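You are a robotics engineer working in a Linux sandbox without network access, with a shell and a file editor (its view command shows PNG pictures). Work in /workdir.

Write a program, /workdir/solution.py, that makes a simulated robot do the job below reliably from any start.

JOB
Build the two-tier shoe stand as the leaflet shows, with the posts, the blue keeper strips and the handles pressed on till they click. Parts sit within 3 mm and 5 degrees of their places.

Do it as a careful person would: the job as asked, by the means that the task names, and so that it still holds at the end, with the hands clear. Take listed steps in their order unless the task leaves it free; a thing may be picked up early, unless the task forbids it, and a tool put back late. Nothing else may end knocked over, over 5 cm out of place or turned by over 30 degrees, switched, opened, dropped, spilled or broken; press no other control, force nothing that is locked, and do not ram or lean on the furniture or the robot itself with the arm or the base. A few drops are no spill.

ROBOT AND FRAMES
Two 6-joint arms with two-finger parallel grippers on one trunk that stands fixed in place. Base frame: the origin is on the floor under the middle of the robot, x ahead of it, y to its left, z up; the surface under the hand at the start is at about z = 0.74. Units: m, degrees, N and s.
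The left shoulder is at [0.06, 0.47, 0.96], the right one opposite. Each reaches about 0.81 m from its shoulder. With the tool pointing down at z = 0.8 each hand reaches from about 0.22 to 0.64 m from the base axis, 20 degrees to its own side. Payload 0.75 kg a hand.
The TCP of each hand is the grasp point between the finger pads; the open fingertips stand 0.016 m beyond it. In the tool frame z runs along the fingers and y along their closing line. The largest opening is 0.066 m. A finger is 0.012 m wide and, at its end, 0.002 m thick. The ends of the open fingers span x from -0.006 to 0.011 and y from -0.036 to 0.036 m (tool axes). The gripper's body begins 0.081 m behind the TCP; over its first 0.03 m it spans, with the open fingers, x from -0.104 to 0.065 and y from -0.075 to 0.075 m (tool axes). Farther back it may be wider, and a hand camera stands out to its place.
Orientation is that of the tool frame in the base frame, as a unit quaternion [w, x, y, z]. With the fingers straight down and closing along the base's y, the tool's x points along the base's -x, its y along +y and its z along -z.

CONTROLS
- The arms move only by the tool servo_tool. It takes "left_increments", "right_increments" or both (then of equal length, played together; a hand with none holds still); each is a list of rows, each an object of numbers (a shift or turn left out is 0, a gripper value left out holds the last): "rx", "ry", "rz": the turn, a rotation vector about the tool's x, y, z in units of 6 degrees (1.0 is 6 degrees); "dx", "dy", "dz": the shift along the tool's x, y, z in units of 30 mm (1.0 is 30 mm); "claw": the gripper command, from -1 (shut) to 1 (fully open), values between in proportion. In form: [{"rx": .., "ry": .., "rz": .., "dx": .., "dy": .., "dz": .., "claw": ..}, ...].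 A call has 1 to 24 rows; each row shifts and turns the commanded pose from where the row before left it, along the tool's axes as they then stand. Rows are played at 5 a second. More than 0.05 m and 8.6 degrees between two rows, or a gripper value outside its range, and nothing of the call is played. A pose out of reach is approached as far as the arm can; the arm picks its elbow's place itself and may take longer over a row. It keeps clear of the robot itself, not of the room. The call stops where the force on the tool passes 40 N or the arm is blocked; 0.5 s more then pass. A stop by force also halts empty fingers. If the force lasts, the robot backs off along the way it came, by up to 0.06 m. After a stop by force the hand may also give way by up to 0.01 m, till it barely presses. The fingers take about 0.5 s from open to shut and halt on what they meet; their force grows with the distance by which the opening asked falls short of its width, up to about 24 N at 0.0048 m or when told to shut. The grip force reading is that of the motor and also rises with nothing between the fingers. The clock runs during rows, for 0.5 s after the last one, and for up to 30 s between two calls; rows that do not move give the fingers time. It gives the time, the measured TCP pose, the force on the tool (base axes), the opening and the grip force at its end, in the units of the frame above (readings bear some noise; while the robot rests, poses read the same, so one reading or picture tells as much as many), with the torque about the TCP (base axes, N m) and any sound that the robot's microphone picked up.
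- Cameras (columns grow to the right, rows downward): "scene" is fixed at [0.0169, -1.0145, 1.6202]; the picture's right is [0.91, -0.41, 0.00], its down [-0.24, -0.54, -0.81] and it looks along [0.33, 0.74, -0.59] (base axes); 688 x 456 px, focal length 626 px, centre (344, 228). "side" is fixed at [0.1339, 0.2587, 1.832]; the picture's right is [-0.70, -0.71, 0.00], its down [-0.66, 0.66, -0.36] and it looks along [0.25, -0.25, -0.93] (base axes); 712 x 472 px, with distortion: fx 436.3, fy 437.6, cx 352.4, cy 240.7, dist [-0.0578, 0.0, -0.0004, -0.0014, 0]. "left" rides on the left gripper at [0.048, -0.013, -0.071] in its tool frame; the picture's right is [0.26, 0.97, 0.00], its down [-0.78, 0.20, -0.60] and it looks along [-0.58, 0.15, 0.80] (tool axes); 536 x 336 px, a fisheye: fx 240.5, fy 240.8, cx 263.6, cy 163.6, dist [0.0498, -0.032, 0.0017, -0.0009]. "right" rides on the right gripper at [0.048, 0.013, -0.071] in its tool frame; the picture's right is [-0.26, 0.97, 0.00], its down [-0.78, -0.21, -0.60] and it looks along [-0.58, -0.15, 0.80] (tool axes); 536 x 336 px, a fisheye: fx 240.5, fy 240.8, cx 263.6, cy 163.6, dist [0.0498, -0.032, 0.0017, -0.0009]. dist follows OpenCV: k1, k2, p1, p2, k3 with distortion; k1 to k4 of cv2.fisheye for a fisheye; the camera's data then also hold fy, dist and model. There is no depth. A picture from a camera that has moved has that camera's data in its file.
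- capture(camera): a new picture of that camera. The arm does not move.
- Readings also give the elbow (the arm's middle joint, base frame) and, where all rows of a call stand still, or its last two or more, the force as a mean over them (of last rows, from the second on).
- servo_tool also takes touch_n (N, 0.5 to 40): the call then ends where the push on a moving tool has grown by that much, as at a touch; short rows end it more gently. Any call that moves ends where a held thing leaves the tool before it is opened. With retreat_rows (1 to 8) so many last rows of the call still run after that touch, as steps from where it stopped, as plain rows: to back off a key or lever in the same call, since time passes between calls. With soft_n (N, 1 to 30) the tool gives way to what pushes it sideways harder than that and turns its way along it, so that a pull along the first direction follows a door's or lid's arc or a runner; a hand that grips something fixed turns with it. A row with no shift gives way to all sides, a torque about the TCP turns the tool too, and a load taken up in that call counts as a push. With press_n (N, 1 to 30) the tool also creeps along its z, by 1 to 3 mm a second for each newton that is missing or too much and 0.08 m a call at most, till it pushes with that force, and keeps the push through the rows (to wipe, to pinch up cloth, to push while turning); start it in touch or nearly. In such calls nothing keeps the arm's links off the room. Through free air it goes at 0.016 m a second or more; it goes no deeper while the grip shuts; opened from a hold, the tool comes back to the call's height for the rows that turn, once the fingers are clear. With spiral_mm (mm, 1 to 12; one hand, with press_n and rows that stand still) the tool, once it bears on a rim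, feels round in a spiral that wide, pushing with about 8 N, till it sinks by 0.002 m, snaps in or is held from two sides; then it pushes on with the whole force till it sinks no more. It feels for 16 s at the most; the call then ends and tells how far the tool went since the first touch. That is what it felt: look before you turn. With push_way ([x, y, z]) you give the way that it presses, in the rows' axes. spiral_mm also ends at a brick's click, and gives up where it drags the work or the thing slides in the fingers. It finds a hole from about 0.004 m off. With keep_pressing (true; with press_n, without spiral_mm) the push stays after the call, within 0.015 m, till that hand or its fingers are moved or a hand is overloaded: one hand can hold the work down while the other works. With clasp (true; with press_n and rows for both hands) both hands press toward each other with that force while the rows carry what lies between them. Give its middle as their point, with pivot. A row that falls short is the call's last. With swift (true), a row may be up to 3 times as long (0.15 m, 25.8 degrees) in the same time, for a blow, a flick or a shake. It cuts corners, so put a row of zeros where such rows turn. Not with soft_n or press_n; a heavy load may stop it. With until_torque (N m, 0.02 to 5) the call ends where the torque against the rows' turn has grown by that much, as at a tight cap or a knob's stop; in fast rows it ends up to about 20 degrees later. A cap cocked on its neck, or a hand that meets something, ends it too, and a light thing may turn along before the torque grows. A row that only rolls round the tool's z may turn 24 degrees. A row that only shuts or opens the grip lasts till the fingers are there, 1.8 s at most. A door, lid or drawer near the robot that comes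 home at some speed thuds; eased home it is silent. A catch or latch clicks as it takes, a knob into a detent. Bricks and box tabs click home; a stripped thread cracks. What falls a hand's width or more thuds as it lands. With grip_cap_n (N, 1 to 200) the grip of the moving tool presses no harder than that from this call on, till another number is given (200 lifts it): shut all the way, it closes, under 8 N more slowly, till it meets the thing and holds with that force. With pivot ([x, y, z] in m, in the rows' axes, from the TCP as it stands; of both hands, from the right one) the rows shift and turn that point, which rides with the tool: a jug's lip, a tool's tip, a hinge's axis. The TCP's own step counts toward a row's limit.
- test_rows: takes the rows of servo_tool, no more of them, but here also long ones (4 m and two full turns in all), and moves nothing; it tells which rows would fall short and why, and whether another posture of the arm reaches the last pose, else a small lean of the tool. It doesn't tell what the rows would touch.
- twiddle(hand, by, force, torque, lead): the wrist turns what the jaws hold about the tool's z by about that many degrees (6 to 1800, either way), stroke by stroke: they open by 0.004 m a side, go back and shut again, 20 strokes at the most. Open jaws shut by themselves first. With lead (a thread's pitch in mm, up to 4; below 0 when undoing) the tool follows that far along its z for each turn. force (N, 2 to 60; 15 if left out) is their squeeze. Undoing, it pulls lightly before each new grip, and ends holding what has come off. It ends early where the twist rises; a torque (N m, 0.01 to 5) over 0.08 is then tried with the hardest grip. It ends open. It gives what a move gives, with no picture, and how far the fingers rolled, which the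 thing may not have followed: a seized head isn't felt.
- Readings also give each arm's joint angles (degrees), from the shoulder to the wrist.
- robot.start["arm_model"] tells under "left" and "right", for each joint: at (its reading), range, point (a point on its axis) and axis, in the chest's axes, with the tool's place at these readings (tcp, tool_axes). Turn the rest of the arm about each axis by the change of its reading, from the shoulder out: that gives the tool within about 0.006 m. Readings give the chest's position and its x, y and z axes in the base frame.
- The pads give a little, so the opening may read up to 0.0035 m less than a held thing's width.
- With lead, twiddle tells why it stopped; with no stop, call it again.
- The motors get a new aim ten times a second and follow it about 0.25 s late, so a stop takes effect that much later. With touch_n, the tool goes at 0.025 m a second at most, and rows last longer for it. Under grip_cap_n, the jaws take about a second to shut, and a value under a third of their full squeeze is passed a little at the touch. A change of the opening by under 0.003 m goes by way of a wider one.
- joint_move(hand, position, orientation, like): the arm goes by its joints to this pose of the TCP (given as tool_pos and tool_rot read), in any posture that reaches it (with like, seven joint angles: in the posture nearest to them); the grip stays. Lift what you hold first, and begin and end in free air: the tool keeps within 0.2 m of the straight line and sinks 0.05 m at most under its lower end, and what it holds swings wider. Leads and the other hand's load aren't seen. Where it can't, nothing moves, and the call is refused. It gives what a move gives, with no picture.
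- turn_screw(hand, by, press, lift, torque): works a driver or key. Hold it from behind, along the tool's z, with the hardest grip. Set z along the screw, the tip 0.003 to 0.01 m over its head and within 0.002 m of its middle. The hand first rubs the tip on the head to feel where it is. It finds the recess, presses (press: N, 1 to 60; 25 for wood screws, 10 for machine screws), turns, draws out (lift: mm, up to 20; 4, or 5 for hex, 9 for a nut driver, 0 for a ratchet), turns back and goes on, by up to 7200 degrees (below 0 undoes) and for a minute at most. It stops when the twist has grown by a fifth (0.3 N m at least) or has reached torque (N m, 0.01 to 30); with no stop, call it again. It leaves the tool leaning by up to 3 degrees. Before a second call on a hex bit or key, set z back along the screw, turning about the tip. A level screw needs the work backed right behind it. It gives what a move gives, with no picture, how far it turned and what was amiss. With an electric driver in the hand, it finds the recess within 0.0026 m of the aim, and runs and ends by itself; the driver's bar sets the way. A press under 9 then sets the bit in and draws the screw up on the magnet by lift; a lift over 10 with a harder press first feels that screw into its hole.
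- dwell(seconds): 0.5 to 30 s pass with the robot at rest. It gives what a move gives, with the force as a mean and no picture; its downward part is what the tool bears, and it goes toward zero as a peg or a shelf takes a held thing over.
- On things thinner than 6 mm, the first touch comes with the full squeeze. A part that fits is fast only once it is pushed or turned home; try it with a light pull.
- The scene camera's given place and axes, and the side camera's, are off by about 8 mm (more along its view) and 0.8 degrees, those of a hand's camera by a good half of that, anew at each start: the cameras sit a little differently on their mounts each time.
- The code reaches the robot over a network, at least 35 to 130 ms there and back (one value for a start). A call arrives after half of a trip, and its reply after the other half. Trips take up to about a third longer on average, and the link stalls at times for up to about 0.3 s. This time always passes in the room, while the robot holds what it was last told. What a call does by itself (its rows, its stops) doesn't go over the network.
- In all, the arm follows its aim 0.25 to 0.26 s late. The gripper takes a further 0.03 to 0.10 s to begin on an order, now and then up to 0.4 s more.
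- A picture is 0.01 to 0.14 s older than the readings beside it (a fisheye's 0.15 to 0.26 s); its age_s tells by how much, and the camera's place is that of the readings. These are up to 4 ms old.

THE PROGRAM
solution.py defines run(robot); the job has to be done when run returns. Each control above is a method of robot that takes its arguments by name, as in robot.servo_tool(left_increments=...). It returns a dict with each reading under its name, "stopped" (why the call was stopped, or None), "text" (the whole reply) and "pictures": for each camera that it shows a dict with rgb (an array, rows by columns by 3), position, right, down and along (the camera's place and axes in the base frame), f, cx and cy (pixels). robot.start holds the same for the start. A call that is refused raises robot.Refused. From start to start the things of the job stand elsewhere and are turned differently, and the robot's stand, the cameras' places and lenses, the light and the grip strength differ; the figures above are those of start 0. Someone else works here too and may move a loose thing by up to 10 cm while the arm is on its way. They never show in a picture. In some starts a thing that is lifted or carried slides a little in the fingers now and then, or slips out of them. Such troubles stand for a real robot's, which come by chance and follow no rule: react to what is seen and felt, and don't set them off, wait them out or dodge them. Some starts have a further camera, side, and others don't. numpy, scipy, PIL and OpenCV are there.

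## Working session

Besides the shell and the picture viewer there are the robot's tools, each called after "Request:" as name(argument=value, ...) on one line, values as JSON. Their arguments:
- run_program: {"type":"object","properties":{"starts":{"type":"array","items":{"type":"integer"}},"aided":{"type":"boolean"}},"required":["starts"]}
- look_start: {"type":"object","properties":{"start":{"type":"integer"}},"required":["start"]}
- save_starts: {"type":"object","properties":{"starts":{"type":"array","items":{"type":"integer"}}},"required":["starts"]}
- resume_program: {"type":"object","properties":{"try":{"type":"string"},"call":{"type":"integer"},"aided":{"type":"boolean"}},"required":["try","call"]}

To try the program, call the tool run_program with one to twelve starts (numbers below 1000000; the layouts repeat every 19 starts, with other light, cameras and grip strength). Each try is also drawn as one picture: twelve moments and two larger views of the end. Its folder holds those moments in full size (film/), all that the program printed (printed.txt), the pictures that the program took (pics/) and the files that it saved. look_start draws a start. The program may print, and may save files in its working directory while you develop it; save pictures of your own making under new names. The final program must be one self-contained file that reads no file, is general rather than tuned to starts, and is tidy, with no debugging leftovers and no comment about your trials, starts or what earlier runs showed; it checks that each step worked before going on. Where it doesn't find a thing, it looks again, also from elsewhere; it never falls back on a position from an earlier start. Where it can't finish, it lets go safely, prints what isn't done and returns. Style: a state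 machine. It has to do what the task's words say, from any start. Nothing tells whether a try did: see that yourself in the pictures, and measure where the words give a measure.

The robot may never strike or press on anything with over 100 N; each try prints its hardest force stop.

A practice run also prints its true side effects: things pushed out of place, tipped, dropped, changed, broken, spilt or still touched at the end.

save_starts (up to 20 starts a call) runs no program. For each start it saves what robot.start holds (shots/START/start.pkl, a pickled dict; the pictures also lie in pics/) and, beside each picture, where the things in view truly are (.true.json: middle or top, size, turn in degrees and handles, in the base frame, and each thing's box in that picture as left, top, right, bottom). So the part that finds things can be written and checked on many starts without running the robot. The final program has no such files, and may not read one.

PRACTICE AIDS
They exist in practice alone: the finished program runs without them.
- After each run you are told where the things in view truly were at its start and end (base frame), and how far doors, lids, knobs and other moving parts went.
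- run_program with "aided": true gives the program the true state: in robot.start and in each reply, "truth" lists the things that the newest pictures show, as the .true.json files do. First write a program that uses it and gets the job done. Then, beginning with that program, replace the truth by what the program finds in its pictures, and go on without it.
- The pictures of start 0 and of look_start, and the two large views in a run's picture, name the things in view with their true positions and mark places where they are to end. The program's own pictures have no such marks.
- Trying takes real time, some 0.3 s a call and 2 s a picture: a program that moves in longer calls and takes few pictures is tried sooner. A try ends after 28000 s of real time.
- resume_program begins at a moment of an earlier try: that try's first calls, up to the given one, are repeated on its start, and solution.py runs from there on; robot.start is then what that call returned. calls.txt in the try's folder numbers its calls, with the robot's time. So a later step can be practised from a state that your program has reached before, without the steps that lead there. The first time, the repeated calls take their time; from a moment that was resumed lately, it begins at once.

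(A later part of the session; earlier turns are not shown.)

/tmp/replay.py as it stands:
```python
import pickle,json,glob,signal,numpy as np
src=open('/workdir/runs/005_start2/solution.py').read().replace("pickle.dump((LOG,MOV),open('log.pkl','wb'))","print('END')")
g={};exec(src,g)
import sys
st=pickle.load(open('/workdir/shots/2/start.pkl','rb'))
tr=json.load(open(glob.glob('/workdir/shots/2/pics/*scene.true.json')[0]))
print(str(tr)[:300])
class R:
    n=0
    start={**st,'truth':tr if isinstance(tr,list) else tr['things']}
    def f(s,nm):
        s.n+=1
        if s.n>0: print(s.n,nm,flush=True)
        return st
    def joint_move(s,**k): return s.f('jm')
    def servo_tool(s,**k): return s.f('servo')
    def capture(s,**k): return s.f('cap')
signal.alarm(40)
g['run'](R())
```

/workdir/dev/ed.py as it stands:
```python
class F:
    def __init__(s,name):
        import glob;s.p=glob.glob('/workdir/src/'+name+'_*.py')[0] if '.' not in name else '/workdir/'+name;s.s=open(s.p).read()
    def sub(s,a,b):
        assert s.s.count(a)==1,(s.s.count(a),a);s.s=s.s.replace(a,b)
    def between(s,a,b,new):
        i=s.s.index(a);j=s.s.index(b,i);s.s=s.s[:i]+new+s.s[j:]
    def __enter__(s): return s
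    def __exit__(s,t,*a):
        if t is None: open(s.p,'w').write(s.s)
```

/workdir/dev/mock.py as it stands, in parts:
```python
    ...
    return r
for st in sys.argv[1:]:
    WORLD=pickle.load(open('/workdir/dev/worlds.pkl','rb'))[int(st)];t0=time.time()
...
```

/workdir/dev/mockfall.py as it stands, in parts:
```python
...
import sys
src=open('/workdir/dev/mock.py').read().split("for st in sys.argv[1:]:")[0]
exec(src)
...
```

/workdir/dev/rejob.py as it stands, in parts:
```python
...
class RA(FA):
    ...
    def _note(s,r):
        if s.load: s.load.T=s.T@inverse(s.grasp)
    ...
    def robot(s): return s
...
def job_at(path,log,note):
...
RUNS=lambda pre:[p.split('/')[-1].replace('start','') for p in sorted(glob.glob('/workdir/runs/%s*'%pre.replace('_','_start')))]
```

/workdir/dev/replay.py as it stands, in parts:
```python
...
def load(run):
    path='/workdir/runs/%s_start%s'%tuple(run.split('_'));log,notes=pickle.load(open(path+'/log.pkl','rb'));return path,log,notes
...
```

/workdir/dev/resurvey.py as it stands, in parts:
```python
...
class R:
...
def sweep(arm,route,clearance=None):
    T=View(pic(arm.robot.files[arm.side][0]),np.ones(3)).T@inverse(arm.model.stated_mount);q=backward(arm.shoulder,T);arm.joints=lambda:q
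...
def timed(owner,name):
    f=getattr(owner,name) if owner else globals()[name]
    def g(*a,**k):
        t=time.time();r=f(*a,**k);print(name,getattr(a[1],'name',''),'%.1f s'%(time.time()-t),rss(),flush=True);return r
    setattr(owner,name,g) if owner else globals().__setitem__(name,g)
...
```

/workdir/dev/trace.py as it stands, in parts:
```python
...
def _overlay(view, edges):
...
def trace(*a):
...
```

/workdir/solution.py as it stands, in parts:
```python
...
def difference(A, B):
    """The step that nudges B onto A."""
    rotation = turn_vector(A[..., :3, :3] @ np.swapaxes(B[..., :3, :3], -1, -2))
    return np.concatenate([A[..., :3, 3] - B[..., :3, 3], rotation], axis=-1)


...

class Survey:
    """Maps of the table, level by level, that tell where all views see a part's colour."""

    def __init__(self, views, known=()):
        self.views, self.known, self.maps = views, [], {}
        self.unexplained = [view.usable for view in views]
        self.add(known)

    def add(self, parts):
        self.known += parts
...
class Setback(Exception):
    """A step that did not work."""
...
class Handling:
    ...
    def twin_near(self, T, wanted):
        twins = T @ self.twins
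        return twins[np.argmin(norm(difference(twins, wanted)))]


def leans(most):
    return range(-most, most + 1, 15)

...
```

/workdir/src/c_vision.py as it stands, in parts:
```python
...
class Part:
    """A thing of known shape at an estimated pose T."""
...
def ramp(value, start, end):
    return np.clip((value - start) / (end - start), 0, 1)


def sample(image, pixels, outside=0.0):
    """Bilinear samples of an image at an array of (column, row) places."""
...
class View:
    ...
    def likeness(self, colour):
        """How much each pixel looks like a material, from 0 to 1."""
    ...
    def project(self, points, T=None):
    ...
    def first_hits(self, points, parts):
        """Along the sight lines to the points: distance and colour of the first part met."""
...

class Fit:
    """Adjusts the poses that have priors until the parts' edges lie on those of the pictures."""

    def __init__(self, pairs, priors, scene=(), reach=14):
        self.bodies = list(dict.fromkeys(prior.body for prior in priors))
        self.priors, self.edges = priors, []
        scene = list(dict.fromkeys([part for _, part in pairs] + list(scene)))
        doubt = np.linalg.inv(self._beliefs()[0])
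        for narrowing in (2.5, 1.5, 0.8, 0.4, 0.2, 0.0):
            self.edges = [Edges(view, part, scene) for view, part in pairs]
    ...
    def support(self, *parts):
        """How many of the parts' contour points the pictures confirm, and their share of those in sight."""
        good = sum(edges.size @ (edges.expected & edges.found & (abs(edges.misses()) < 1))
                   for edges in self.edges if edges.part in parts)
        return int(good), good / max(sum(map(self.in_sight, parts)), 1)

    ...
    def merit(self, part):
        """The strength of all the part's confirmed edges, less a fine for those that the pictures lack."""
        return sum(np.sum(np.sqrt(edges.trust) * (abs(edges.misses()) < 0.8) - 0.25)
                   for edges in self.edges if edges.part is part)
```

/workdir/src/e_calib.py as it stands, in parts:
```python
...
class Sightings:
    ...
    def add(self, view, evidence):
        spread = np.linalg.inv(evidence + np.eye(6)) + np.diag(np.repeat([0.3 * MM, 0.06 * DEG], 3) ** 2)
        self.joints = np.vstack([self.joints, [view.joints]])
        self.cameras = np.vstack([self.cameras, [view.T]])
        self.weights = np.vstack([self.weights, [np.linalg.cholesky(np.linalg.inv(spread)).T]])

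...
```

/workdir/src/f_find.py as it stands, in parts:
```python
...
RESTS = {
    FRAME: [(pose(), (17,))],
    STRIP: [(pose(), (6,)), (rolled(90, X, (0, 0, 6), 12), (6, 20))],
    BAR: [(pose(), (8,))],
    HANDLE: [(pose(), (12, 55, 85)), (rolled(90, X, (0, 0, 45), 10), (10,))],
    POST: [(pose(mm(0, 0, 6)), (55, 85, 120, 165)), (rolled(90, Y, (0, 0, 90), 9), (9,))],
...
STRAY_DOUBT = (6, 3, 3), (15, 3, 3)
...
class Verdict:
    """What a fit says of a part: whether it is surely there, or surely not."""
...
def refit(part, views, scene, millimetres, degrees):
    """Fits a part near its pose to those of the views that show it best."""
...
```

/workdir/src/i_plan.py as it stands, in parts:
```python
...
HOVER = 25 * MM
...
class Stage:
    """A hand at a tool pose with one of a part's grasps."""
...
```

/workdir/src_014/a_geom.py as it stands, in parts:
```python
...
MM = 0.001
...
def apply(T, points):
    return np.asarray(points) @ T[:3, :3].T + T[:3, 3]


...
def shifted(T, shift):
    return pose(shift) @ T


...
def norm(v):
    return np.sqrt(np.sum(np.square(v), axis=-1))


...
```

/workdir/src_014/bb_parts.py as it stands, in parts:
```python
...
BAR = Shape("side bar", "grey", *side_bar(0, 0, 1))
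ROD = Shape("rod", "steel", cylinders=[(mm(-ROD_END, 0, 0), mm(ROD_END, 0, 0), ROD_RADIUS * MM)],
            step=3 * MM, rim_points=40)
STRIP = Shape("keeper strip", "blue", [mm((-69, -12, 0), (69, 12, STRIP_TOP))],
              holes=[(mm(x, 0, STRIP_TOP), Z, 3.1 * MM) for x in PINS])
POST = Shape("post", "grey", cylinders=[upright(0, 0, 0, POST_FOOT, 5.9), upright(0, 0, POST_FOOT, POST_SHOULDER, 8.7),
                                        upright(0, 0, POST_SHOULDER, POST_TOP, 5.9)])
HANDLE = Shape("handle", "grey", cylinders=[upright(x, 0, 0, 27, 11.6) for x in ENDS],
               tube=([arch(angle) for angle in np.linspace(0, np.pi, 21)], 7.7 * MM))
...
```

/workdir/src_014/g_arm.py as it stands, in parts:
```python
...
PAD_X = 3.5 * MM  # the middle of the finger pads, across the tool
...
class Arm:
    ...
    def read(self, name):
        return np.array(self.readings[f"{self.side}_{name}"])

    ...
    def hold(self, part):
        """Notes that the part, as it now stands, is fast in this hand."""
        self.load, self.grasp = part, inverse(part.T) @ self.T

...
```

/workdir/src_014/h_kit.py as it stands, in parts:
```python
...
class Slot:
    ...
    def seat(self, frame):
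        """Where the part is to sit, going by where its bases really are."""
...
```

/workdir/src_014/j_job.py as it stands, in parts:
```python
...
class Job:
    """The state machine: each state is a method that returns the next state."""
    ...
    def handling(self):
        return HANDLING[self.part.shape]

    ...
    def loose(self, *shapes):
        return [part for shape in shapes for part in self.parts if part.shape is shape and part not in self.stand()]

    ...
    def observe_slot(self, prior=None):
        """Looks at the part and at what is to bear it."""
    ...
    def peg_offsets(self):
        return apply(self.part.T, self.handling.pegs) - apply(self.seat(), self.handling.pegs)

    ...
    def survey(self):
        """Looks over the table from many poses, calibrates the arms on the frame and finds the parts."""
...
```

```bash
cd /workdir; grep -n "def observe" -A22 src/j_job.py | head -70; python3 - <<'EOF'
import re,glob,numpy as np,collections
S=collections.defaultdict(list)
for f in glob.glob('/workdir/runs/01[23]_*/trace.txt'):
    st=None
    for l in open(f):
        w=l.split()
        if 'STATE' in w: st=w[3]
        if len(w)>2 and w[2]=='obs':
            items=re.findall(r'([a-z]+) ((?:\d+:[\d.]+,?)+)',l.split('|')[0]);n,v=items[0]
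            p=[(int(a),float(b)) for a,b in re.findall(r'(\d+):([\d.]+)',v)];g=sum(a for a,b in p);t=sum(a/max(b,.01) for a,b in p)
            S[n,st].append(g/max(t,1))
for k in sorted(S): print(k,len(S[k]),np.round(np.percentile(S[k],[0,2,10,50]),2))
EOF
```

```text
120:    def observe(self, arms, prior=None, stand=()):
121-        """Fits the hands, the part and the stand to a new picture from each of these arms."""
122-        views = [arm.look() for arm in arms]
123-        if prior is None:
124-            arm = self.held.arm
125-            if arm.read("grip_width") < 4 * MM:
126-                raise Setback(f"the {self.part.shape.name} has slipped out of the hand")
127-            prior = Prior(self.part, (3, 0.7, 3), (2, 5, 2), views[arms.index(arm)], arm.T @ pose((PAD_X, 0, 8 * MM)))
128-        priors = [prior, *stand] + [Prior(view, 1, 0.2) for view in views]
129-        pairs = [(view, known.body) for view in views for known in stand]
130-        Fit(pairs, priors, self.parts)
131-        seek(prior, views, self.parts)
132-        fit = Fit(pairs + [(view, self.part) for view in views], priors, self.parts, reach=2)
133-        for arm, view in zip(arms, views):
134-            arm.trust(view)
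135-        trace("observed", fit, views)
136-        return fit
137-
138-    def square_up(self):
139-        """Puts the fitted parts where the drawing has them on the frame."""
140-        for slot in self.slots[1:]:
141-            if slot.part:
142-                slot.part.T = self.frame.T @ slot.place
--
144:    def observe_slot(self, prior=None):
145-        """Looks at the part and at what is to bear it."""
146-        self.square_up()
147-        stand = [Prior(self.frame, (2, 2, 0.05), (0.02, 0.02, 0.6))]
148-        stand += [Prior(part, 0.4, 0.2, self.frame) for part in landmarks(self.stand()[1:])]
149-        fit = self.observe(self.arms, prior, stand)
150-        for name, parts in (("stand", landmarks(self.stand())), (self.part.shape.name, [self.part])):
151-            if fit.support(*parts)[1] < 0.4:
152-                raise Setback(f"the {name} is not where it was expected")
153-        trace("pegs", np.round(self.peg_offsets() / MM, 1).tolist())
154-
155-    def seat(self):
156-        return self.handling.twin_near(self.slot.seat(self.frame), self.part.T)
157-
158-    def peg_offsets(self):
159-        return apply(self.part.T, self.handling.pegs) - apply(self.seat(), self.handling.pegs)
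160-
161-    def height(self):
162-        return self.peg_offsets()[:, 2].mean()
163-
164-    def tool_over_seat(self, height):
165-        return shifted(self.seat(), height * Z) @ self.held.arm.grasp
166-
('bar', 'align') 48 [0.69 0.76 0.83 0.91]
('bar', 'hand_over') 24 [0.83 0.83 0.84 0.9 ]
('bar', 'insert') 49 [0.82 0.82 0.85 0.92]
('bar', 'pick') 55 [0.18 0.71 0.88 0.96]
('bar', 'release') 48 [0.81 0.82 0.84 0.93]
('handle', 'align') 49 [0.74 0.81 0.85 0.91]
('handle', 'hand_over') 24 [0.91 0.92 0.93 0.96]
('handle', 'insert') 49 [0.69 0.78 0.84 0.94]
('handle', 'pick') 48 [0.94 0.94 0.96 1.  ]
('handle', 'release') 48 [0.85 0.86 0.94 0.97]
('post', 'align') 96 [0.7  0.72 0.76 0.87]
('post', 'hand_over') 7 [0.85 0.85 0.87 0.9 ]
('post', 'insert') 98 [0.74 0.74 0.79 0.89]
('post', 'pick') 96 [0.5  0.53 0.6  0.84]
('post', 'release') 96 [0.78 0.83 0.87 0.93]
('rod', 'align') 193 [0.41 0.49 0.58 0.79]
('rod', 'hand_over') 2 [0.52 0.52 0.53 0.53]
('rod', 'insert') 218 [0.44 0.51 0.62 0.8 ]
('rod', 'pick') 193 [0.76 0.82 0.86 0.91]
('rod', 'release') 193 [0.56 0.6  0.68 0.79]
('strip', 'align') 96 [0.61 0.66 0.81 0.93]
('strip', 'hand_over') 2 [0.89 0.89 0.89 0.9 ]
('strip', 'insert') 99 [0.56 0.64 0.77 0.88]
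('strip', 'pick') 100 [0.67 0.95 0.99 1.  ]
('strip', 'release') 96 [0.76 0.8  0.86 0.95]
```

```bash
cd /workdir && cat > dev/tslid.py <<'EOF'
"""Replays an align observation of a final-build try: python3 dev/tslid.py RUNDIR START SLOT TIME [GRASP_X]"""
import os,sys
src=open('/workdir/dev/resurvey.py').read().split("timed(None")[0];exec(src)
job=Job(R());cache=f'/tmp/sv{start}.pkl';SH={s.name:s for s in RESTS}
if not os.path.exists(cache):
    job.survey();pickle.dump(([(p.shape.name,p.T) for p in job.parts],[(vars(a.model),a.table_colour) for a in job.arms]),open(cache,'wb'))
P,A=pickle.load(open(cache,'rb'));job.parts=[Part(SH[n],T) for n,T in P];job.frame=job.slots[0].part=job.parts[0]
for a,(m,c) in zip(job.arms,A): vars(a.model).update(m);a.table_colour=c
K,t=int(sys.argv[3]),float(sys.argv[4])
for slot in job.slots[1:K+1]:
    p=min(job.loose(slot.shape),key=lambda p:norm(p.T[:3,3]-slot.seat(job.frame)[:3,3]));p.T=slot.seat(job.frame);slot.part=p
slot.part=None;job.slot,job.part=slot,p;p.T=shifted(p.T,(job.handling.travel+HOVER)*Z)
T=[float(l.split()[1]) for l in open(run_dir+'/calls.txt') if l[0].isdigit() and 'capture' in l]
pics=sorted((p for p in glob.glob(run_dir+'/pics/*.png') if '/000_' not in p),key=lambda p:int(p.split('/')[-1].split('_')[0]))
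for a in job.arms: a.robot.files[a.side]=[f for u,f in zip(T,pics) if u>=t and a.side in f];a.sweep([])
arm=min(job.arms,key=lambda a:norm(a.T[:3,3]-p.T[:3,3]));arm.hold(p);job.held=Stage(arm,arm.T,0)
print(slot.name,arm.side,'tool in part',np.round(arm.grasp[:3,3]/MM))
_o=Job.observe
def ob(s,*a):
    global FIT;FIT=_o(s,*a);return FIT
Job.observe=ob;t0=time.time()
try: job.observe_slot()
except Setback as e: print('SETBACK',e)
print('support',FIT.support(p),'merit',FIT.merit(p),'pegs',np.round(job.peg_offsets()/MM,1).tolist(),'%.1f s'%(time.time()-t0))
exec(open('/workdir/dev/trace.py').read().split('def _support')[0].split('_OBS = [0]')[1])
cv2.imwrite(f'/workdir/v/slid{start}.png',np.hstack([_overlay(v,FIT.edges) for v in dict.fromkeys(e.view for e in FIT.edges)])[...,::-1])
EOF
export OMP_NUM_THREADS=1; python3 dev/tslid.py runs/014_start2017 2017 6 385 & python3 dev/tslid.py runs/014_start2018 2018 16 1025; wait; python3 -c "
import cv2,numpy as np
im=np.vstack([cv2.imread('/workdir/v/slid%d.png'%s) for s in (2017,2018)]);cv2.imwrite('/workdir/v/slid.png',cv2.resize(im,None,fx=.8,fy=.8,interpolation=cv2.INTER_AREA))"
```

```text
import rss 96 MB, peak 102 MB
upper rod 4 left tool in part [3. 2. 5.]
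SETBACK the rod is not where it was expected
support (61, np.float64(0.39120047352341564)) merit -6.454712139002838 pegs [[-2.3, -2.1, 41.2], [3.0, -1.8, 33.7]] 1.3 s
import rss 97 MB, peak 102 MB
lower left keeper strip left tool in part [-3.  2. 18.]
SETBACK the keeper strip is not where it was expected
support (75, np.float64(0.3653524302960346)) merit -1.1803424559888622 pegs [[1.6, -0.3, 34.1], [1.4, 2.2, 29.3]] 0.4 s
```

View /workdir/v/slid.png

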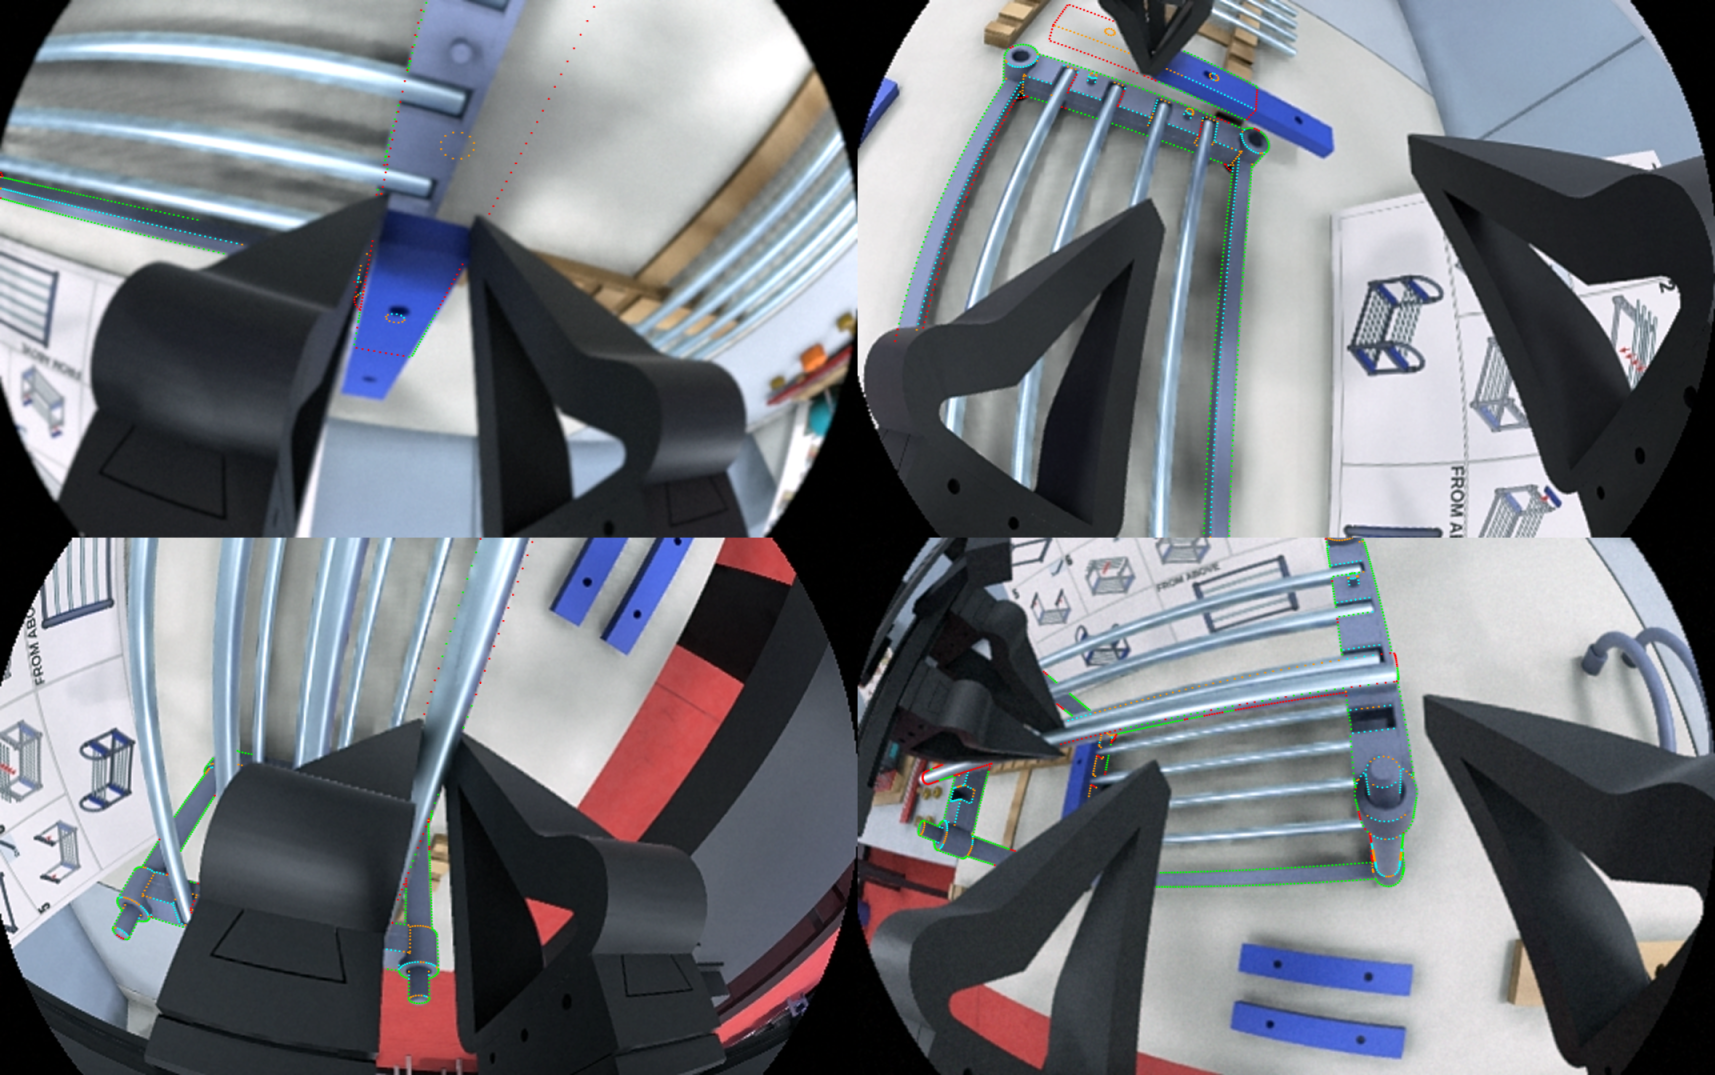

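```bash
cd /workdir && cat dev/replay.py; python3 - <<'EOF'
exec(open('dev/ed.py').read())
with F('c') as f:
    f.sub("class Fit:\n",'''def lengthwise_slip(part, views, scene):
    """The shift along itself that takes a part off the places where the pictures show nothing of its colour."""
    way = part.T[:3, np.ptp(part.shape.hull, axis=0).argmax()]
    shifts = np.outer(np.arange(-100, 101, 4) * MM, way)
    points = (apply(part.T, part.shape.hull) + shifts[:, None]).reshape(-1, 3)
    lack = 0
    for view in views:
        bare = cv2.distanceTransform(np.uint8(view.usable * (view.likeness(part.shape.colour) < 0.3)), cv2.DIST_L2, 3)
        distance = norm(points - view.T[:3, 3])
        unhidden = view.first_hits(points, [other for other in scene if other is not part])[0] > distance
        lack += unhidden * ramp(sample(bare, view.project(points)) * distance / view.focal[0], 2 * MM, 8 * MM)
    costs = lack.reshape(len(shifts), -1).mean(1) + 0.03 * shifts.any(1) + 0.3 * norm(shifts)
    trace("slip", costs)
    return shifts[costs.argmin()]


class Fit:
''')
EOF
cat > dev/tslip.py <<'EOF'
"""Lengthwise slip on recorded observations, true and with the belief shifted: python3 dev/tslip.py RUN"""
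exec(open('/workdir/dev/rejob.py').read())
L=[];trace=lambda*a:L.append(a);OUT=[];rng=np.random.default_rng(1)
for run in RUNS(sys.argv[1]):
    path,log,notes=load(run)
    for n in notes:
        if n[1] not in('align','insert'): continue
        for off in (0,)+((rng.choice([-1,1])*rng.uniform(15,70),) if n[1]=='align' and rng.random()<.6 else ()):
            j=job_at(path,log,n);p=j.part;way=p.T[:3,np.ptp(p.shape.hull,axis=0).argmax()];a=j.held.arm;a._note({});p.T=shifted(p.T,way*off*MM);a.hold(p);L.clear()
            try: j.observe_slot()
            except Setback: pass
            _,fit,views=next(x for x in L if x[0]=='observed');t=time.time();s=lengthwise_slip(p,views,j.parts)
            OUT.append((run,n[0],n[1],j.slot.name,p.shape.name,off,s@way/MM,fit.support(p)[1],L[-1][1],time.time()-t))
    pickle.dump(OUT,open('/tmp/slip%s.pkl'%sys.argv[1],'wb'))
EOF
export OMP_NUM_THREADS=1; timeout 560 python3 dev/tslip.py 012 & timeout 560 python3 dev/tslip.py 013; wait
cat > /tmp/ana.py <<'EOF'
import pickle,numpy as np
O=sum((pickle.load(open('/tmp/slip%s.pkl'%r,'rb')) for r in('012','013')),[]);S=np.arange(-100,101,4)
print(len(O),'time',np.mean([o[-1] for o in O]))
for sh in sorted({o[4] for o in O}):
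    gain=lambda o:o[8][25]-np.delete(o[8],25).min()+.03
    z=[o for o in O if o[4]==sh and o[5]==0];m=[o for o in O if o[4]==sh and o[5]]
    print(sh,len(z),'false',[(o[0],o[1],o[2],round(o[6]),round(gain(o),3)) for o in z if o[6]][:8],'gain pct',np.round(np.percentile([gain(o) for o in z],[90,99,100]),3))
    print('   shifted',len(m),'hit',sum(abs(o[5]+o[6])<10 for o in m),'gains',np.round(np.percentile([gain(o) for o in m],[5,25,50]),3),'missed',[(round(o[5]),round(o[6])) for o in m if abs(o[5]+o[6])>=10][:40])
EOF
python3 /tmp/ana.py
```

```text
exec(open('/workdir/dev/env.py').read())
def load(run):
    path='/workdir/runs/%s_start%s'%tuple(run.split('_'));log,notes=pickle.load(open(path+'/log.pkl','rb'));return path,log,notes
def picture(path,log,i):
    sd=log[i][1]['camera'];p=dict(log[i][2]['pictures'][sd]);p['rgb']=cv2.imread(sorted([f for f in glob.glob(path+'/pics/*.png') if '/000_' not in f],key=lambda f:int(f.split('/')[-1].split('_')[0]))[sum(l[0]=='capture' for l in log[:i])])[...,::-1];return sd,p
SHAPES={s.name:s for s in RESTS}
def snap_at(notes,i): return [n for n in notes if isinstance(n[0],int) and n[0]<=i][-1]
def model_of(a):
    m=ArmModel(a['model']['shoulder'],a['model']['stated_mount']);vars(m).update(a['model']);return m
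def view_at(path,log,snap,i):
    sd,p=picture(path,log,i);a=snap['arms'][sd=='right'];m=model_of(a);m.foot=m.calibrated_foot
    v=View(p,a['colour'],Q(next(l[2] for l in log[i::-1] if sd+'_joint angles' in l[2]),sd));v.T=m.camera(v.joints);return v
class FA(Arm):
    def __init__(s,side,a=None,parts=None):
        s.side=side;s.sign=1 if side=='left' else -1;s.shoulder=np.array([.06,.47*s.sign,.96]);s.model=model_of(a) if a else ArmModel(s.shoulder,pose());s.opening=a['opening'] if a else OPEN
        s.load=parts[a['load']] if a and a['load'] is not None else None;s.grasp=a and a['grasp']
def reading(log,i): return next(l[2] for l in log[i::-1] if 'left_joint angles' in l[2])
1291 time 0.03385456249198648
handle 98 false [] gain pct [-0.004 -0.001 -0.001]
   shifted 26 hit 10 gains [0.    0.031 0.188] missed [(28, 0), (62, -43), (36, -8), (-47, 36), (42, -32), (-31, 0), (45, -15), (28, 0), (68, -47), (45, -19), (-68, 0), (36, 0), (-47, 8), (49, -31), (55, -44), (-31, 0)]
keeper strip 195 false [('012_92', 164, 'align', -28, np.float64(0.037))] gain pct [-0.002  0.011  0.037]
   shifted 51 hit 43 gains [0.004 0.137 0.221] missed [(17, 0), (-48, 0), (-36, 0), (-59, -60), (-43, 0), (50, 0), (27, 0), (-59, -100)]
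post 194 false [('012_90', 283, 'align', 100, np.float64(0.06)), ('012_91', 285, 'align', 96, np.float64(0.067)), ('012_91', 288, 'insert', 100, np.float64(0.04)), ('013_1001', 310, 'align', 88, np.float64(0.088)), ('013_1001', 313, 'insert', 88, np.float64(0.085))] gain pct [0.002 0.068 0.088]
   shifted 57 hit 9 gains [-0.002  0.001  0.007] missed [(33, 0), (-22, 0), (-26, 0), (59, 0), (18, 0), (36, 0), (-35, 0), (-26, 0), (-32, 0), (-68, 0), (-69, 0), (36, 0), (58, 0), (68, 0), (31, 0), (-56, 0), (-59, 0), (-18, 0), (-23, 0), (-18, 0), (-61, 0), (60, -36), (-31, 0), (26, 0), (47, 0), (33, 0), (-22, 100), (-26, 0), (59, 0), (18, 0), (36, 0), (-26, 0), (-32, 0), (-68, 0), (37, 0), (-69, 0), (58, 0), (31, 0), (-56, 0), (-18, 0)]
rod 411 false [('012_82', 504, 'align', 20, np.float64(0.051)), ('012_85', 461, 'align', 20, np.float64(0.073)), ('012_86', 477, 'align', 8, np.float64(0.039)), ('012_87', 449, 'align', 40, np.float64(0.073)), ('012_87', 452, 'insert', 36, np.float64(0.079)), ('012_90', 451, 'align', 52, np.float64(0.042)), ('013_1002', 394, 'align', 40, np.float64(0.047)), ('013_1002', 397, 'insert', 44, np.float64(0.041))] gain pct [0.012 0.05  0.093]
   shifted 128 hit 62 gains [-0.001  0.003  0.058] missed [(23, 0), (50, -36), (-47, 0), (-66, 0), (21, 0), (-55, 0), (36, 0), (-40, 0), (19, 0), (28, 0), (-69, 52), (-35, 20), (-22, 0), (-43, 84), (-40, 0), (-61, 48), (46, 4), (-37, 0), (-31, 84), (58, 0), (25, -12), (-22, 0), (41, 0), (-29, 0), (17, 0), (-39, 0), (54, 0), (-29, 0), (44, -28), (-24, 12), (40, 0), (50, 0), (-64, 52), (-47, 0), (21, 0), (19, 0), (53, 0), (-40, 0), (22, -100), (28, 0)]
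side bar 97 false [] gain pct [-0.001  0.002  0.003]
   shifted 34 hit 22 gains [-0.001  0.022  0.058] missed [(-25, 0), (15, 0), (43, -32), (-19, 0), (54, 0), (65, 0), (-30, 0), (15, 0), (-58, 0), (-36, 0), (-39, 0), (54, -44)]
```

```bash
cd /workdir && python3 - <<'EOF'
exec(open('dev/ed.py').read())
with F('c') as f: f.between("def lengthwise_slip","class Fit:\n","")
EOF
cat > dev/tslip.py <<'EOF'
"""Lengthwise slip on recorded observations, true and with the belief shifted: python3 dev/tslip.py RUN"""
exec(open('/workdir/dev/rejob.py').read())
L=[];trace=lambda*a:L.append(a);OUT=[];rng=np.random.default_rng(int(sys.argv[1]))
for run in RUNS(sys.argv[1]):
    path,log,notes=load(run)
    for n in notes:
        if n[1] not in('align','insert'): continue
        odds=.9 if 'strip' in n[2]['slot'] or 'bar' in n[2]['slot'] else .15
        for off in (0,)+((rng.choice([-1,1])*rng.uniform(15,70),) if n[1]=='align' and rng.random()<odds else ()):
            j=job_at(path,log,n);p=j.part;way=p.T[:3,np.ptp(p.shape.hull,axis=0).argmax()];a=j.held.arm;a._note({});T0=p.T;p.T=shifted(p.T,way*off*MM);a.hold(p);L.clear();T1=p.T
            try: j.observe_slot()
            except Setback: pass
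            _,fit,views=next(x for x in L if x[0]=='observed');t=time.time();v0=Verdict(fit,p);res=[]
            if not v0.there or off:
                for s in range(-75,76,15):
                    q=Part(p.shape,shifted(T1,way*s*MM));v=refit(q,views,[o for o in j.parts if o is not p],*STRAY_DOUBT)
                    res.append((v.merit,v.there,(q.T[:3,3]-T0[:3,3])@way/MM,s,L[-1][4]))
            OUT.append((run,n[0],n[1],j.slot.name,p.shape.name,off,v0.there,v0.merit,fit.support(p),res,time.time()-t))
    pickle.dump(OUT,open('/tmp/slip%s.pkl'%sys.argv[1],'wb'))
EOF
export OMP_NUM_THREADS=1; timeout 565 python3 dev/tslip.py 012 & timeout 565 python3 dev/tslip.py 013; wait
cat > /tmp/ana.py <<'EOF'
import pickle,numpy as np
O=sum((pickle.load(open('/tmp/slip%s.pkl'%r,'rb')) for r in('012','013')),[])
print(len(O),'time',np.mean([o[-1] for o in O if o[9]]))
for sh in sorted({o[4] for o in O}):
    z=[o for o in O if o[4]==sh and o[5]==0];m=[o for o in O if o[4]==sh and o[5]]
    d=lambda o,b:'%d:%s%.2f m%d/%d>%d s%.2f e%d'%(o[5],'T' if o[6] else 'f',o[8][1],o[7],o[9][5][0],b[0],b[4],b[2])
    print(sh,len(z),'doubtful',sum(bool(o[9]) for o in z),[d(o,max(o[9])) for o in z if o[9] and max(o[9])[1] and abs(max(o[9])[2])>10][:12])
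    print('   shifted',len(m),'right',sum(abs(max(o[9])[2])<10 for o in m),[d(o,max(o[9])) for o in m][:22])
EOF
python3 /tmp/ana.py
```

```text
937 time 2.5802212219971876
handle 78 doubtful 1 []
   shifted 8 right 8 ['18:T0.93 m111/125>126 s0.97 e-1', '-27:f0.48 m-9/113>113 s0.87 e0', '48:f0.31 m-38/33>148 s0.87 e0', '-34:f0.26 m-7/52>84 s0.93 e0', '27:f0.39 m7/125>133 s0.84 e0', '64:f0.07 m-40/-37>175 s0.99 e0', '-42:f0.40 m17/178>178 s0.94 e-1', '-43:f0.33 m-9/236>236 s0.92 e-1']
keeper strip 155 doubtful 2 []
   shifted 69 right 69 ['-51:f0.47 m19/28>147 s0.93 e0', '-64:T0.61 m26/21>153 s0.94 e0', '-66:f0.44 m3/3>109 s0.88 e0', '-26:f0.55 m75/76>154 s0.83 e0', '-16:T0.95 m146/154>155 s0.96 e0', '67:f0.41 m19/31>101 s0.86 e0', '48:f0.66 m15/18>116 s0.88 e0', '31:f0.55 m60/56>166 s0.91 e0', '62:f0.45 m11/14>123 s0.94 e0', '-58:f0.47 m24/25>137 s0.92 e1', '58:f0.46 m29/27>103 s0.82 e-1', '-44:f0.53 m34/59>163 s0.97 e0', '56:f0.52 m44/45>135 s0.85 e0', '-16:T0.93 m163/169>172 s0.95 e0', '41:f0.41 m11/19>82 s0.67 e0', '42:f0.54 m17/26>141 s0.94 e0', '63:f0.45 m6/8>138 s0.93 e1', '-45:f0.53 m34/38>152 s0.91 e-2', '61:f0.46 m12/21>172 s0.94 e0', '-50:f0.52 m37/40>184 s0.96 e-1', '36:T0.66 m66/67>156 s0.98 e1', '25:T0.63 m41/110>110 s0.86 e1']
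post 153 doubtful 0 []
   shifted 13 right 13 ['-20:T0.75 m67/69>98 s0.88 e1', '48:f0.41 m17/16>98 s0.89 e0', '56:f0.22 m-28/-32>49 s0.71 e0', '58:f0.27 m-13/-12>46 s0.81 e1', '59:f0.50 m9/7>45 s0.84 e0', '-48:T0.70 m56/57>112 s0.86 e1', '-34:T0.52 m30/32>128 s0.91 e-4', '34:f0.55 m21/19>40 s0.80 e1', '-56:f0.44 m7/4>69 s0.76 e0', '49:f0.27 m-19/-13>69 s0.93 e1', '30:f0.51 m18/18>61 s0.90 e1', '56:f0.36 m3/5>69 s0.94 e0', '40:f0.52 m7/17>73 s0.74 e0']
rod 326 doubtful 31 []
   shifted 23 right 23 ['-64:T0.86 m116/113>142 s0.87 e2', '25:f0.55 m59/65>81 s0.67 e2', '-52:f0.51 m2/2>38 s0.61 e5', '21:T0.70 m87/97>143 s0.87 e0', '53:f0.47 m17/52>81 s0.67 e0', '-54:T0.72 m77/76>108 s0.84 e0', '-21:T0.77 m97/125>125 s0.91 e-5', '-31:T0.66 m53/54>84 s0.82 e0', '-52:f0.59 m60/73>117 s0.87 e0', '-59:T0.69 m101/103>162 s0.95 e0', '44:f0.59 m69/71>99 s0.69 e-2', '-17:f0.49 m49/68>70 s0.57 e-4', '68:f0.48 m32/32>78 s0.61 e-1', '69:T0.61 m64/68>104 s0.72 e2', '53:f0.48 m32/32>55 s0.54 e1', '-32:T0.68 m71/86>118 s0.79 e2', '-31:T0.61 m63/81>100 s0.75 e-6', '-50:T0.63 m73/81>132 s0.89 e-1', '53:T0.62 m80/94>124 s0.85 e2', '-17:f0.60 m66/96>96 s0.69 e-2', '66:T0.88 m66/67>96 s0.81 e0', '62:T0.63 m77/83>135 s0.96 e-2']
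side bar 77 doubtful 0 []
   shifted 35 right 35 ['40:f0.46 m7/21>168 s0.88 e0', '65:f0.54 m28/27>189 s0.93 e0', '48:f0.51 m28/26>138 s0.94 e1', '-64:f0.38 m-25/1>117 s0.77 e0', '-56:f0.48 m13/14>178 s0.92 e0', '-30:f0.54 m13/11>113 s0.89 e0', '-69:f0.49 m14/26>139 s0.90 e1', '-22:f0.50 m10/12>137 s0.90 e0', '-28:f0.57 m19/45>117 s0.88 e1', '62:f0.60 m14/58>146 s0.97 e0', '16:f0.52 m9/133>142 s0.74 e0', '19:f0.66 m10/26>125 s0.95 e0', '65:f0.41 m-74/-60>50 s0.69 e1', '-69:f0.56 m22/27>166 s0.94 e0', '60:f0.47 m6/5>215 s0.93 e0', '-43:T0.61 m58/62>148 s0.85 e1', '42:f0.44 m-20/13>129 s0.84 e-1', '-67:f0.58 m8/13>115 s0.89 e0', '35:f0.51 m25/22>165 s0.90 e0', '69:T0.74 m80/76>178 s0.92 e1', '-42:T0.64 m52/72>165 s0.93 e0', '-67:f0.39 m-30/-18>163 s0.89 e0']
```

```bash
cd /workdir && python3 - <<'EOF'
exec(open('dev/ed.py').read())
with F('f') as f:
    f.sub("class Survey:\n",'''def slipped_pose(part, views, scene, merit):
    """A pose well along a part's own length that fits far better than its present one, of that merit; or None."""
    way = part.T[:3, np.ptp(part.shape.hull, axis=0).argmax()]
    others = [other for other in scene if other is not part]
    trials = {far: Part(part.shape, shifted(part.T, way * far * MM)) for far in range(-75, 76, 15)}
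    verdicts = {far: refit(trial, views, others, *STRAY_DOUBT) for far, trial in trials.items()}
    best = max(trials, key=lambda far: verdicts[far].merit)
    convincing = verdicts[best].there and verdicts[best].merit > 1.25 * max(merit, verdicts[0].merit) + 10
    return trials[best].T if convincing and abs(way @ difference(trials[best].T, part.T)[:3]) > 12 * MM else None


class Survey:
''')
with F('h') as f:
    f.sub("""        return twins[np.argmin(norm(difference(twins, wanted)))]
""","""        return twins[np.argmin(norm(difference(twins, wanted)))]

    def grasp_near(self, grasp):
        return np.argmin(norm(norm((self.all_grasps - grasp) * (0.03, 0.03, 0.03, 1))).min(0))
""")
with F('j') as f:
    f.sub("""        trace("observed", fit, views)
        return fit
""","""        trace("observed", fit, views)
        if self.held and fit.support(self.part)[1] < 0.75:
            self.check_grip(views, fit)
        return fit

    def check_grip(self, views, fit):
        \"\"\"Finds out whether a held part that fits the pictures poorly has shifted, and notes its new grasp.\"\"\"
        T = slipped_pose(self.part, views, self.parts, fit.merit(self.part))
        if T is not None:
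            self.part.T = T
            self.held.arm.hold(self.part)
            self.held.grasp = self.handling.grasp_near(self.held.arm.grasp)
            raise Setback(f"the {self.part.shape.name} has shifted in the hand")
""")
EOF
python3 dev/final.py; awk 'length>120' solution.py
cat > dev/tslip.py <<'EOF'
"""check_grip on recorded observations, true and with the belief shifted: python3 dev/tslip.py RUN"""
exec(open('/workdir/dev/rejob.py').read())
L=[];trace=lambda*a:L.append(a);OUT=[];rng=np.random.default_rng(int(sys.argv[1]))
for run in RUNS(sys.argv[1]):
    path,log,notes=load(run)
    for n in notes:
        if n[1] not in('align','insert'): continue
        for off in (0,)+((rng.choice([-1,1])*rng.uniform(15,70),) if n[1]=='align' and rng.random()<.25 else ()):
            j=job_at(path,log,n);p=j.part;way=p.T[:3,np.ptp(p.shape.hull,axis=0).argmax()];a=j.held.arm;a._note({});T0=p.T;p.T=shifted(p.T,way*off*MM);a.hold(p);L.clear();t=time.time();msg=''
            try: j.observe_slot()
            except Setback as e: msg=str(e)
            OUT.append((run,n[0],n[1],p.shape.name,off,(p.T[:3,3]-T0[:3,3])@way/MM,msg,any(x[0]=='stock' for x in L),time.time()-t))
    pickle.dump(OUT,open('/tmp/slip%s.pkl'%sys.argv[1],'wb'))
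EOF
cat > /tmp/ana.py <<'EOF'
import pickle,numpy as np
O=sum((pickle.load(open('/tmp/slip%s.pkl'%r,'rb')) for r in('012','013')),[])
for sh in sorted({o[3] for o in O}):
    z=[o for o in O if o[3]==sh and o[4]==0];m=[o for o in O if o[3]==sh and o[4]]
    print(sh,len(z),'searched',sum(o[7] for o in z),'%.1fs'%np.mean([o[-1] for o in z]),'alarms',[(*o[:3],round(o[5]),o[6]) for o in z if o[6]])
    print('   shifted',len(m),'right',sum(abs(o[5])<10 for o in m),'left',[(round(o[4]),round(o[5]),o[6][-8:]) for o in m if abs(o[5])>=10])
EOF
export OMP_NUM_THREADS=1; python3 dev/tslid.py runs/014_start2017 2017 6 385 & python3 dev/tslid.py runs/014_start2018 2018 16 1025; wait
python3 dev/tslip.py 012 & python3 dev/tslip.py 013; wait; python3 /tmp/ana.py
```

```text
2166 lines; trace left: []
unused: []
unread attrs: set()
import rss 97 MB, peak 102 MB
lower left keeper strip left tool in part [-3.  2. 18.]
SETBACK the keeper strip has shifted in the hand
import rss 97 MB, peak 102 MB
upper rod 4 left tool in part [3. 2. 5.]
SETBACK the rod is not where it was expected
support (63, np.float64(0.3903778244014632)) merit 13.13421889609461 pegs [[-2.7, -1.5, 43.3], [3.6, -1.3, 32.8]] 6.0 s
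Still running in the background as job /tmp/bash_jobs.1000/73fe6ab9c850 (pid 12031).Traceback (most recent call last):
  File "/workdir/dev/tslid.py", line 24, in <module>
    print('support',FIT.support(p),'merit',FIT.merit(p),'pegs',np.round(job.peg_offsets()/MM,1).tolist(),'%.1f s'%(time.time()-t0))
                    ^^^
NameError: name 'FIT' is not defined. Did you mean: 'Fit'?
```

```bash
tail -11 /tmp/bash_jobs.1000/73fe6ab9c850/stdout
```

```text
handle 98 searched 2 0.7s alarms []
   shifted 14 right 12 left [(38, 13, 'expected'), (-50, -10, 'expected')]
keeper strip 195 searched 12 0.7s alarms []
   shifted 25 right 24 left [(-20, -19, '')]
post 194 searched 10 0.5s alarms []
   shifted 21 right 19 left [(-20, -16, ''), (-21, -21, '')]
rod 411 searched 162 3.2s alarms []
   shifted 52 right 23 left [(51, 48, ''), (-67, -64, ''), (67, 68, ''), (25, 25, ''), (-53, -53, ''), (22, 18, ''), (53, -17, 'the hand'), (-56, -56, ''), (-58, -57, ''), (-26, -27, ''), (22, 19, ''), (31, 31, 'expected'), (25, 24, ''), (29, 29, ''), (-34, -32, ''), (45, 46, ''), (-18, -16, ''), (69, 68, ''), (-62, -62, ''), (45, 48, ''), (38, 38, ''), (66, 66, ''), (39, 37, ''), (-49, -49, ''), (52, 51, ''), (-31, -31, ''), (29, 29, ''), (-36, -37, ''), (41, 41, '')]
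side bar 97 searched 1 0.7s alarms []
   shifted 11 right 10 left [(18, 13, '')]
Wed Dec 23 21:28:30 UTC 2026
```

```bash
cd /workdir && cat > dev/mockslip.py <<'EOF'
"""Offline planning check with parts that sit far off in the hand: python3 dev/mockslip.py world"""
import sys
head,tail=open('/workdir/dev/mock.py').read().split("for st in sys.argv[1:]:");exec(head)
rng=np.random.default_rng(int(sys.argv[1]));DONE=set();F.merit=lambda s,p:0
def slipped_pose(part,views,scene,merit):
    k=np.ptp(part.shape.hull,axis=0).argmax();at=apply(JOB.held.arm.grasp,(PAD_X,0,.008))[k]
    to={STRIP:rng.choice([-1,1])*rng.uniform(30,66),BAR:rng.uniform(-75,75),ROD:rng.choice([-1,1])*rng.uniform(20,75),POST:rng.uniform(80,135)}[part.shape]*MM
    print(JOB.slot.name,'held at %.0f, now at %.0f'%(at/MM,to/MM),end=': ');return shifted(part.T,part.T[:3,k]*(at-to))
def observe(s,*a,**k):
    if s.held and s.slot not in DONE and s.part.shape is not HANDLE and (s.part.shape in(STRIP,BAR) or s.slots.index(s.slot)%3==0): DONE.add(s.slot);s.check_grip([],F())
    return F()
Job.observe=observe;Job.look_again=lambda s:s.choose
exec("for st in sys.argv[1:]:"+tail)
EOF
export OMP_NUM_THREADS=1; timeout 500 python3 dev/mockslip.py 3 > /tmp/a.out 2>&1 & timeout 500 python3 dev/mockslip.py 11 > /tmp/b.out 2>&1; wait; cut -c1-200 /tmp/a.out /tmp/b.out
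```

```text
lower rod 3 held at -0, now at -52: Setback: the rod has shifted in the hand
lower right keeper strip held at -1, now at -47: Setback: the keeper strip has shifted in the hand
lower left keeper strip held at 1, now at -49: Setback: the keeper strip has shifted in the hand
near left post held at 119, now at 96: Setback: the post has shifted in the hand
left side bar held at 70, now at -30: Setback: the side bar has shifted in the hand
right side bar held at 36, now at 41: Setback: the side bar has shifted in the hand
upper rod 3 held at -0, now at -71: Setback: the rod has shifted in the hand
upper right keeper strip held at 1, now at 41: Setback: the keeper strip has shifted in the hand
upper left keeper strip held at 1, now at -54: Setback: the keeper strip has shifted in the hand
The shoe stand is built.
3 rows 3920 calls 487 cpu 124
lower rod 3 held at 0, now at -22: Setback: the rod has shifted in the hand
lower right keeper strip held at 1, now at -33: Setback: the keeper strip has shifted in the hand
lower left keeper strip held at -1, now at 48: Setback: the keeper strip has shifted in the hand
near left post held at 119, now at 110: Setback: the post has shifted in the hand
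left side bar held at 70, now at 8: Setback: the side bar has shifted in the hand
right side bar held at 0, now at 45: Setback: the side bar has shifted in the hand
upper rod 3 held at 0, now at -69: Setback: the rod has shifted in the hand
upper right keeper strip held at -1, now at -54: Setback: the keeper strip has shifted in the hand
upper left keeper strip held at -1, now at 37: Setback: the keeper strip has shifted in the hand
The shoe stand is built.
11 rows 3301 calls 429 cpu 116
```

```bash
cd /workdir && python3 dev/final.py && rm -rf src_015 && cp -r src src_015 && md5sum solution.py && pgrep -fa python | head
```

```text
2166 lines; trace left: []
unused: []
unread attrs: set()
62ee6db9e1a082d8e8939bc7aafe2e86  solution.py
```

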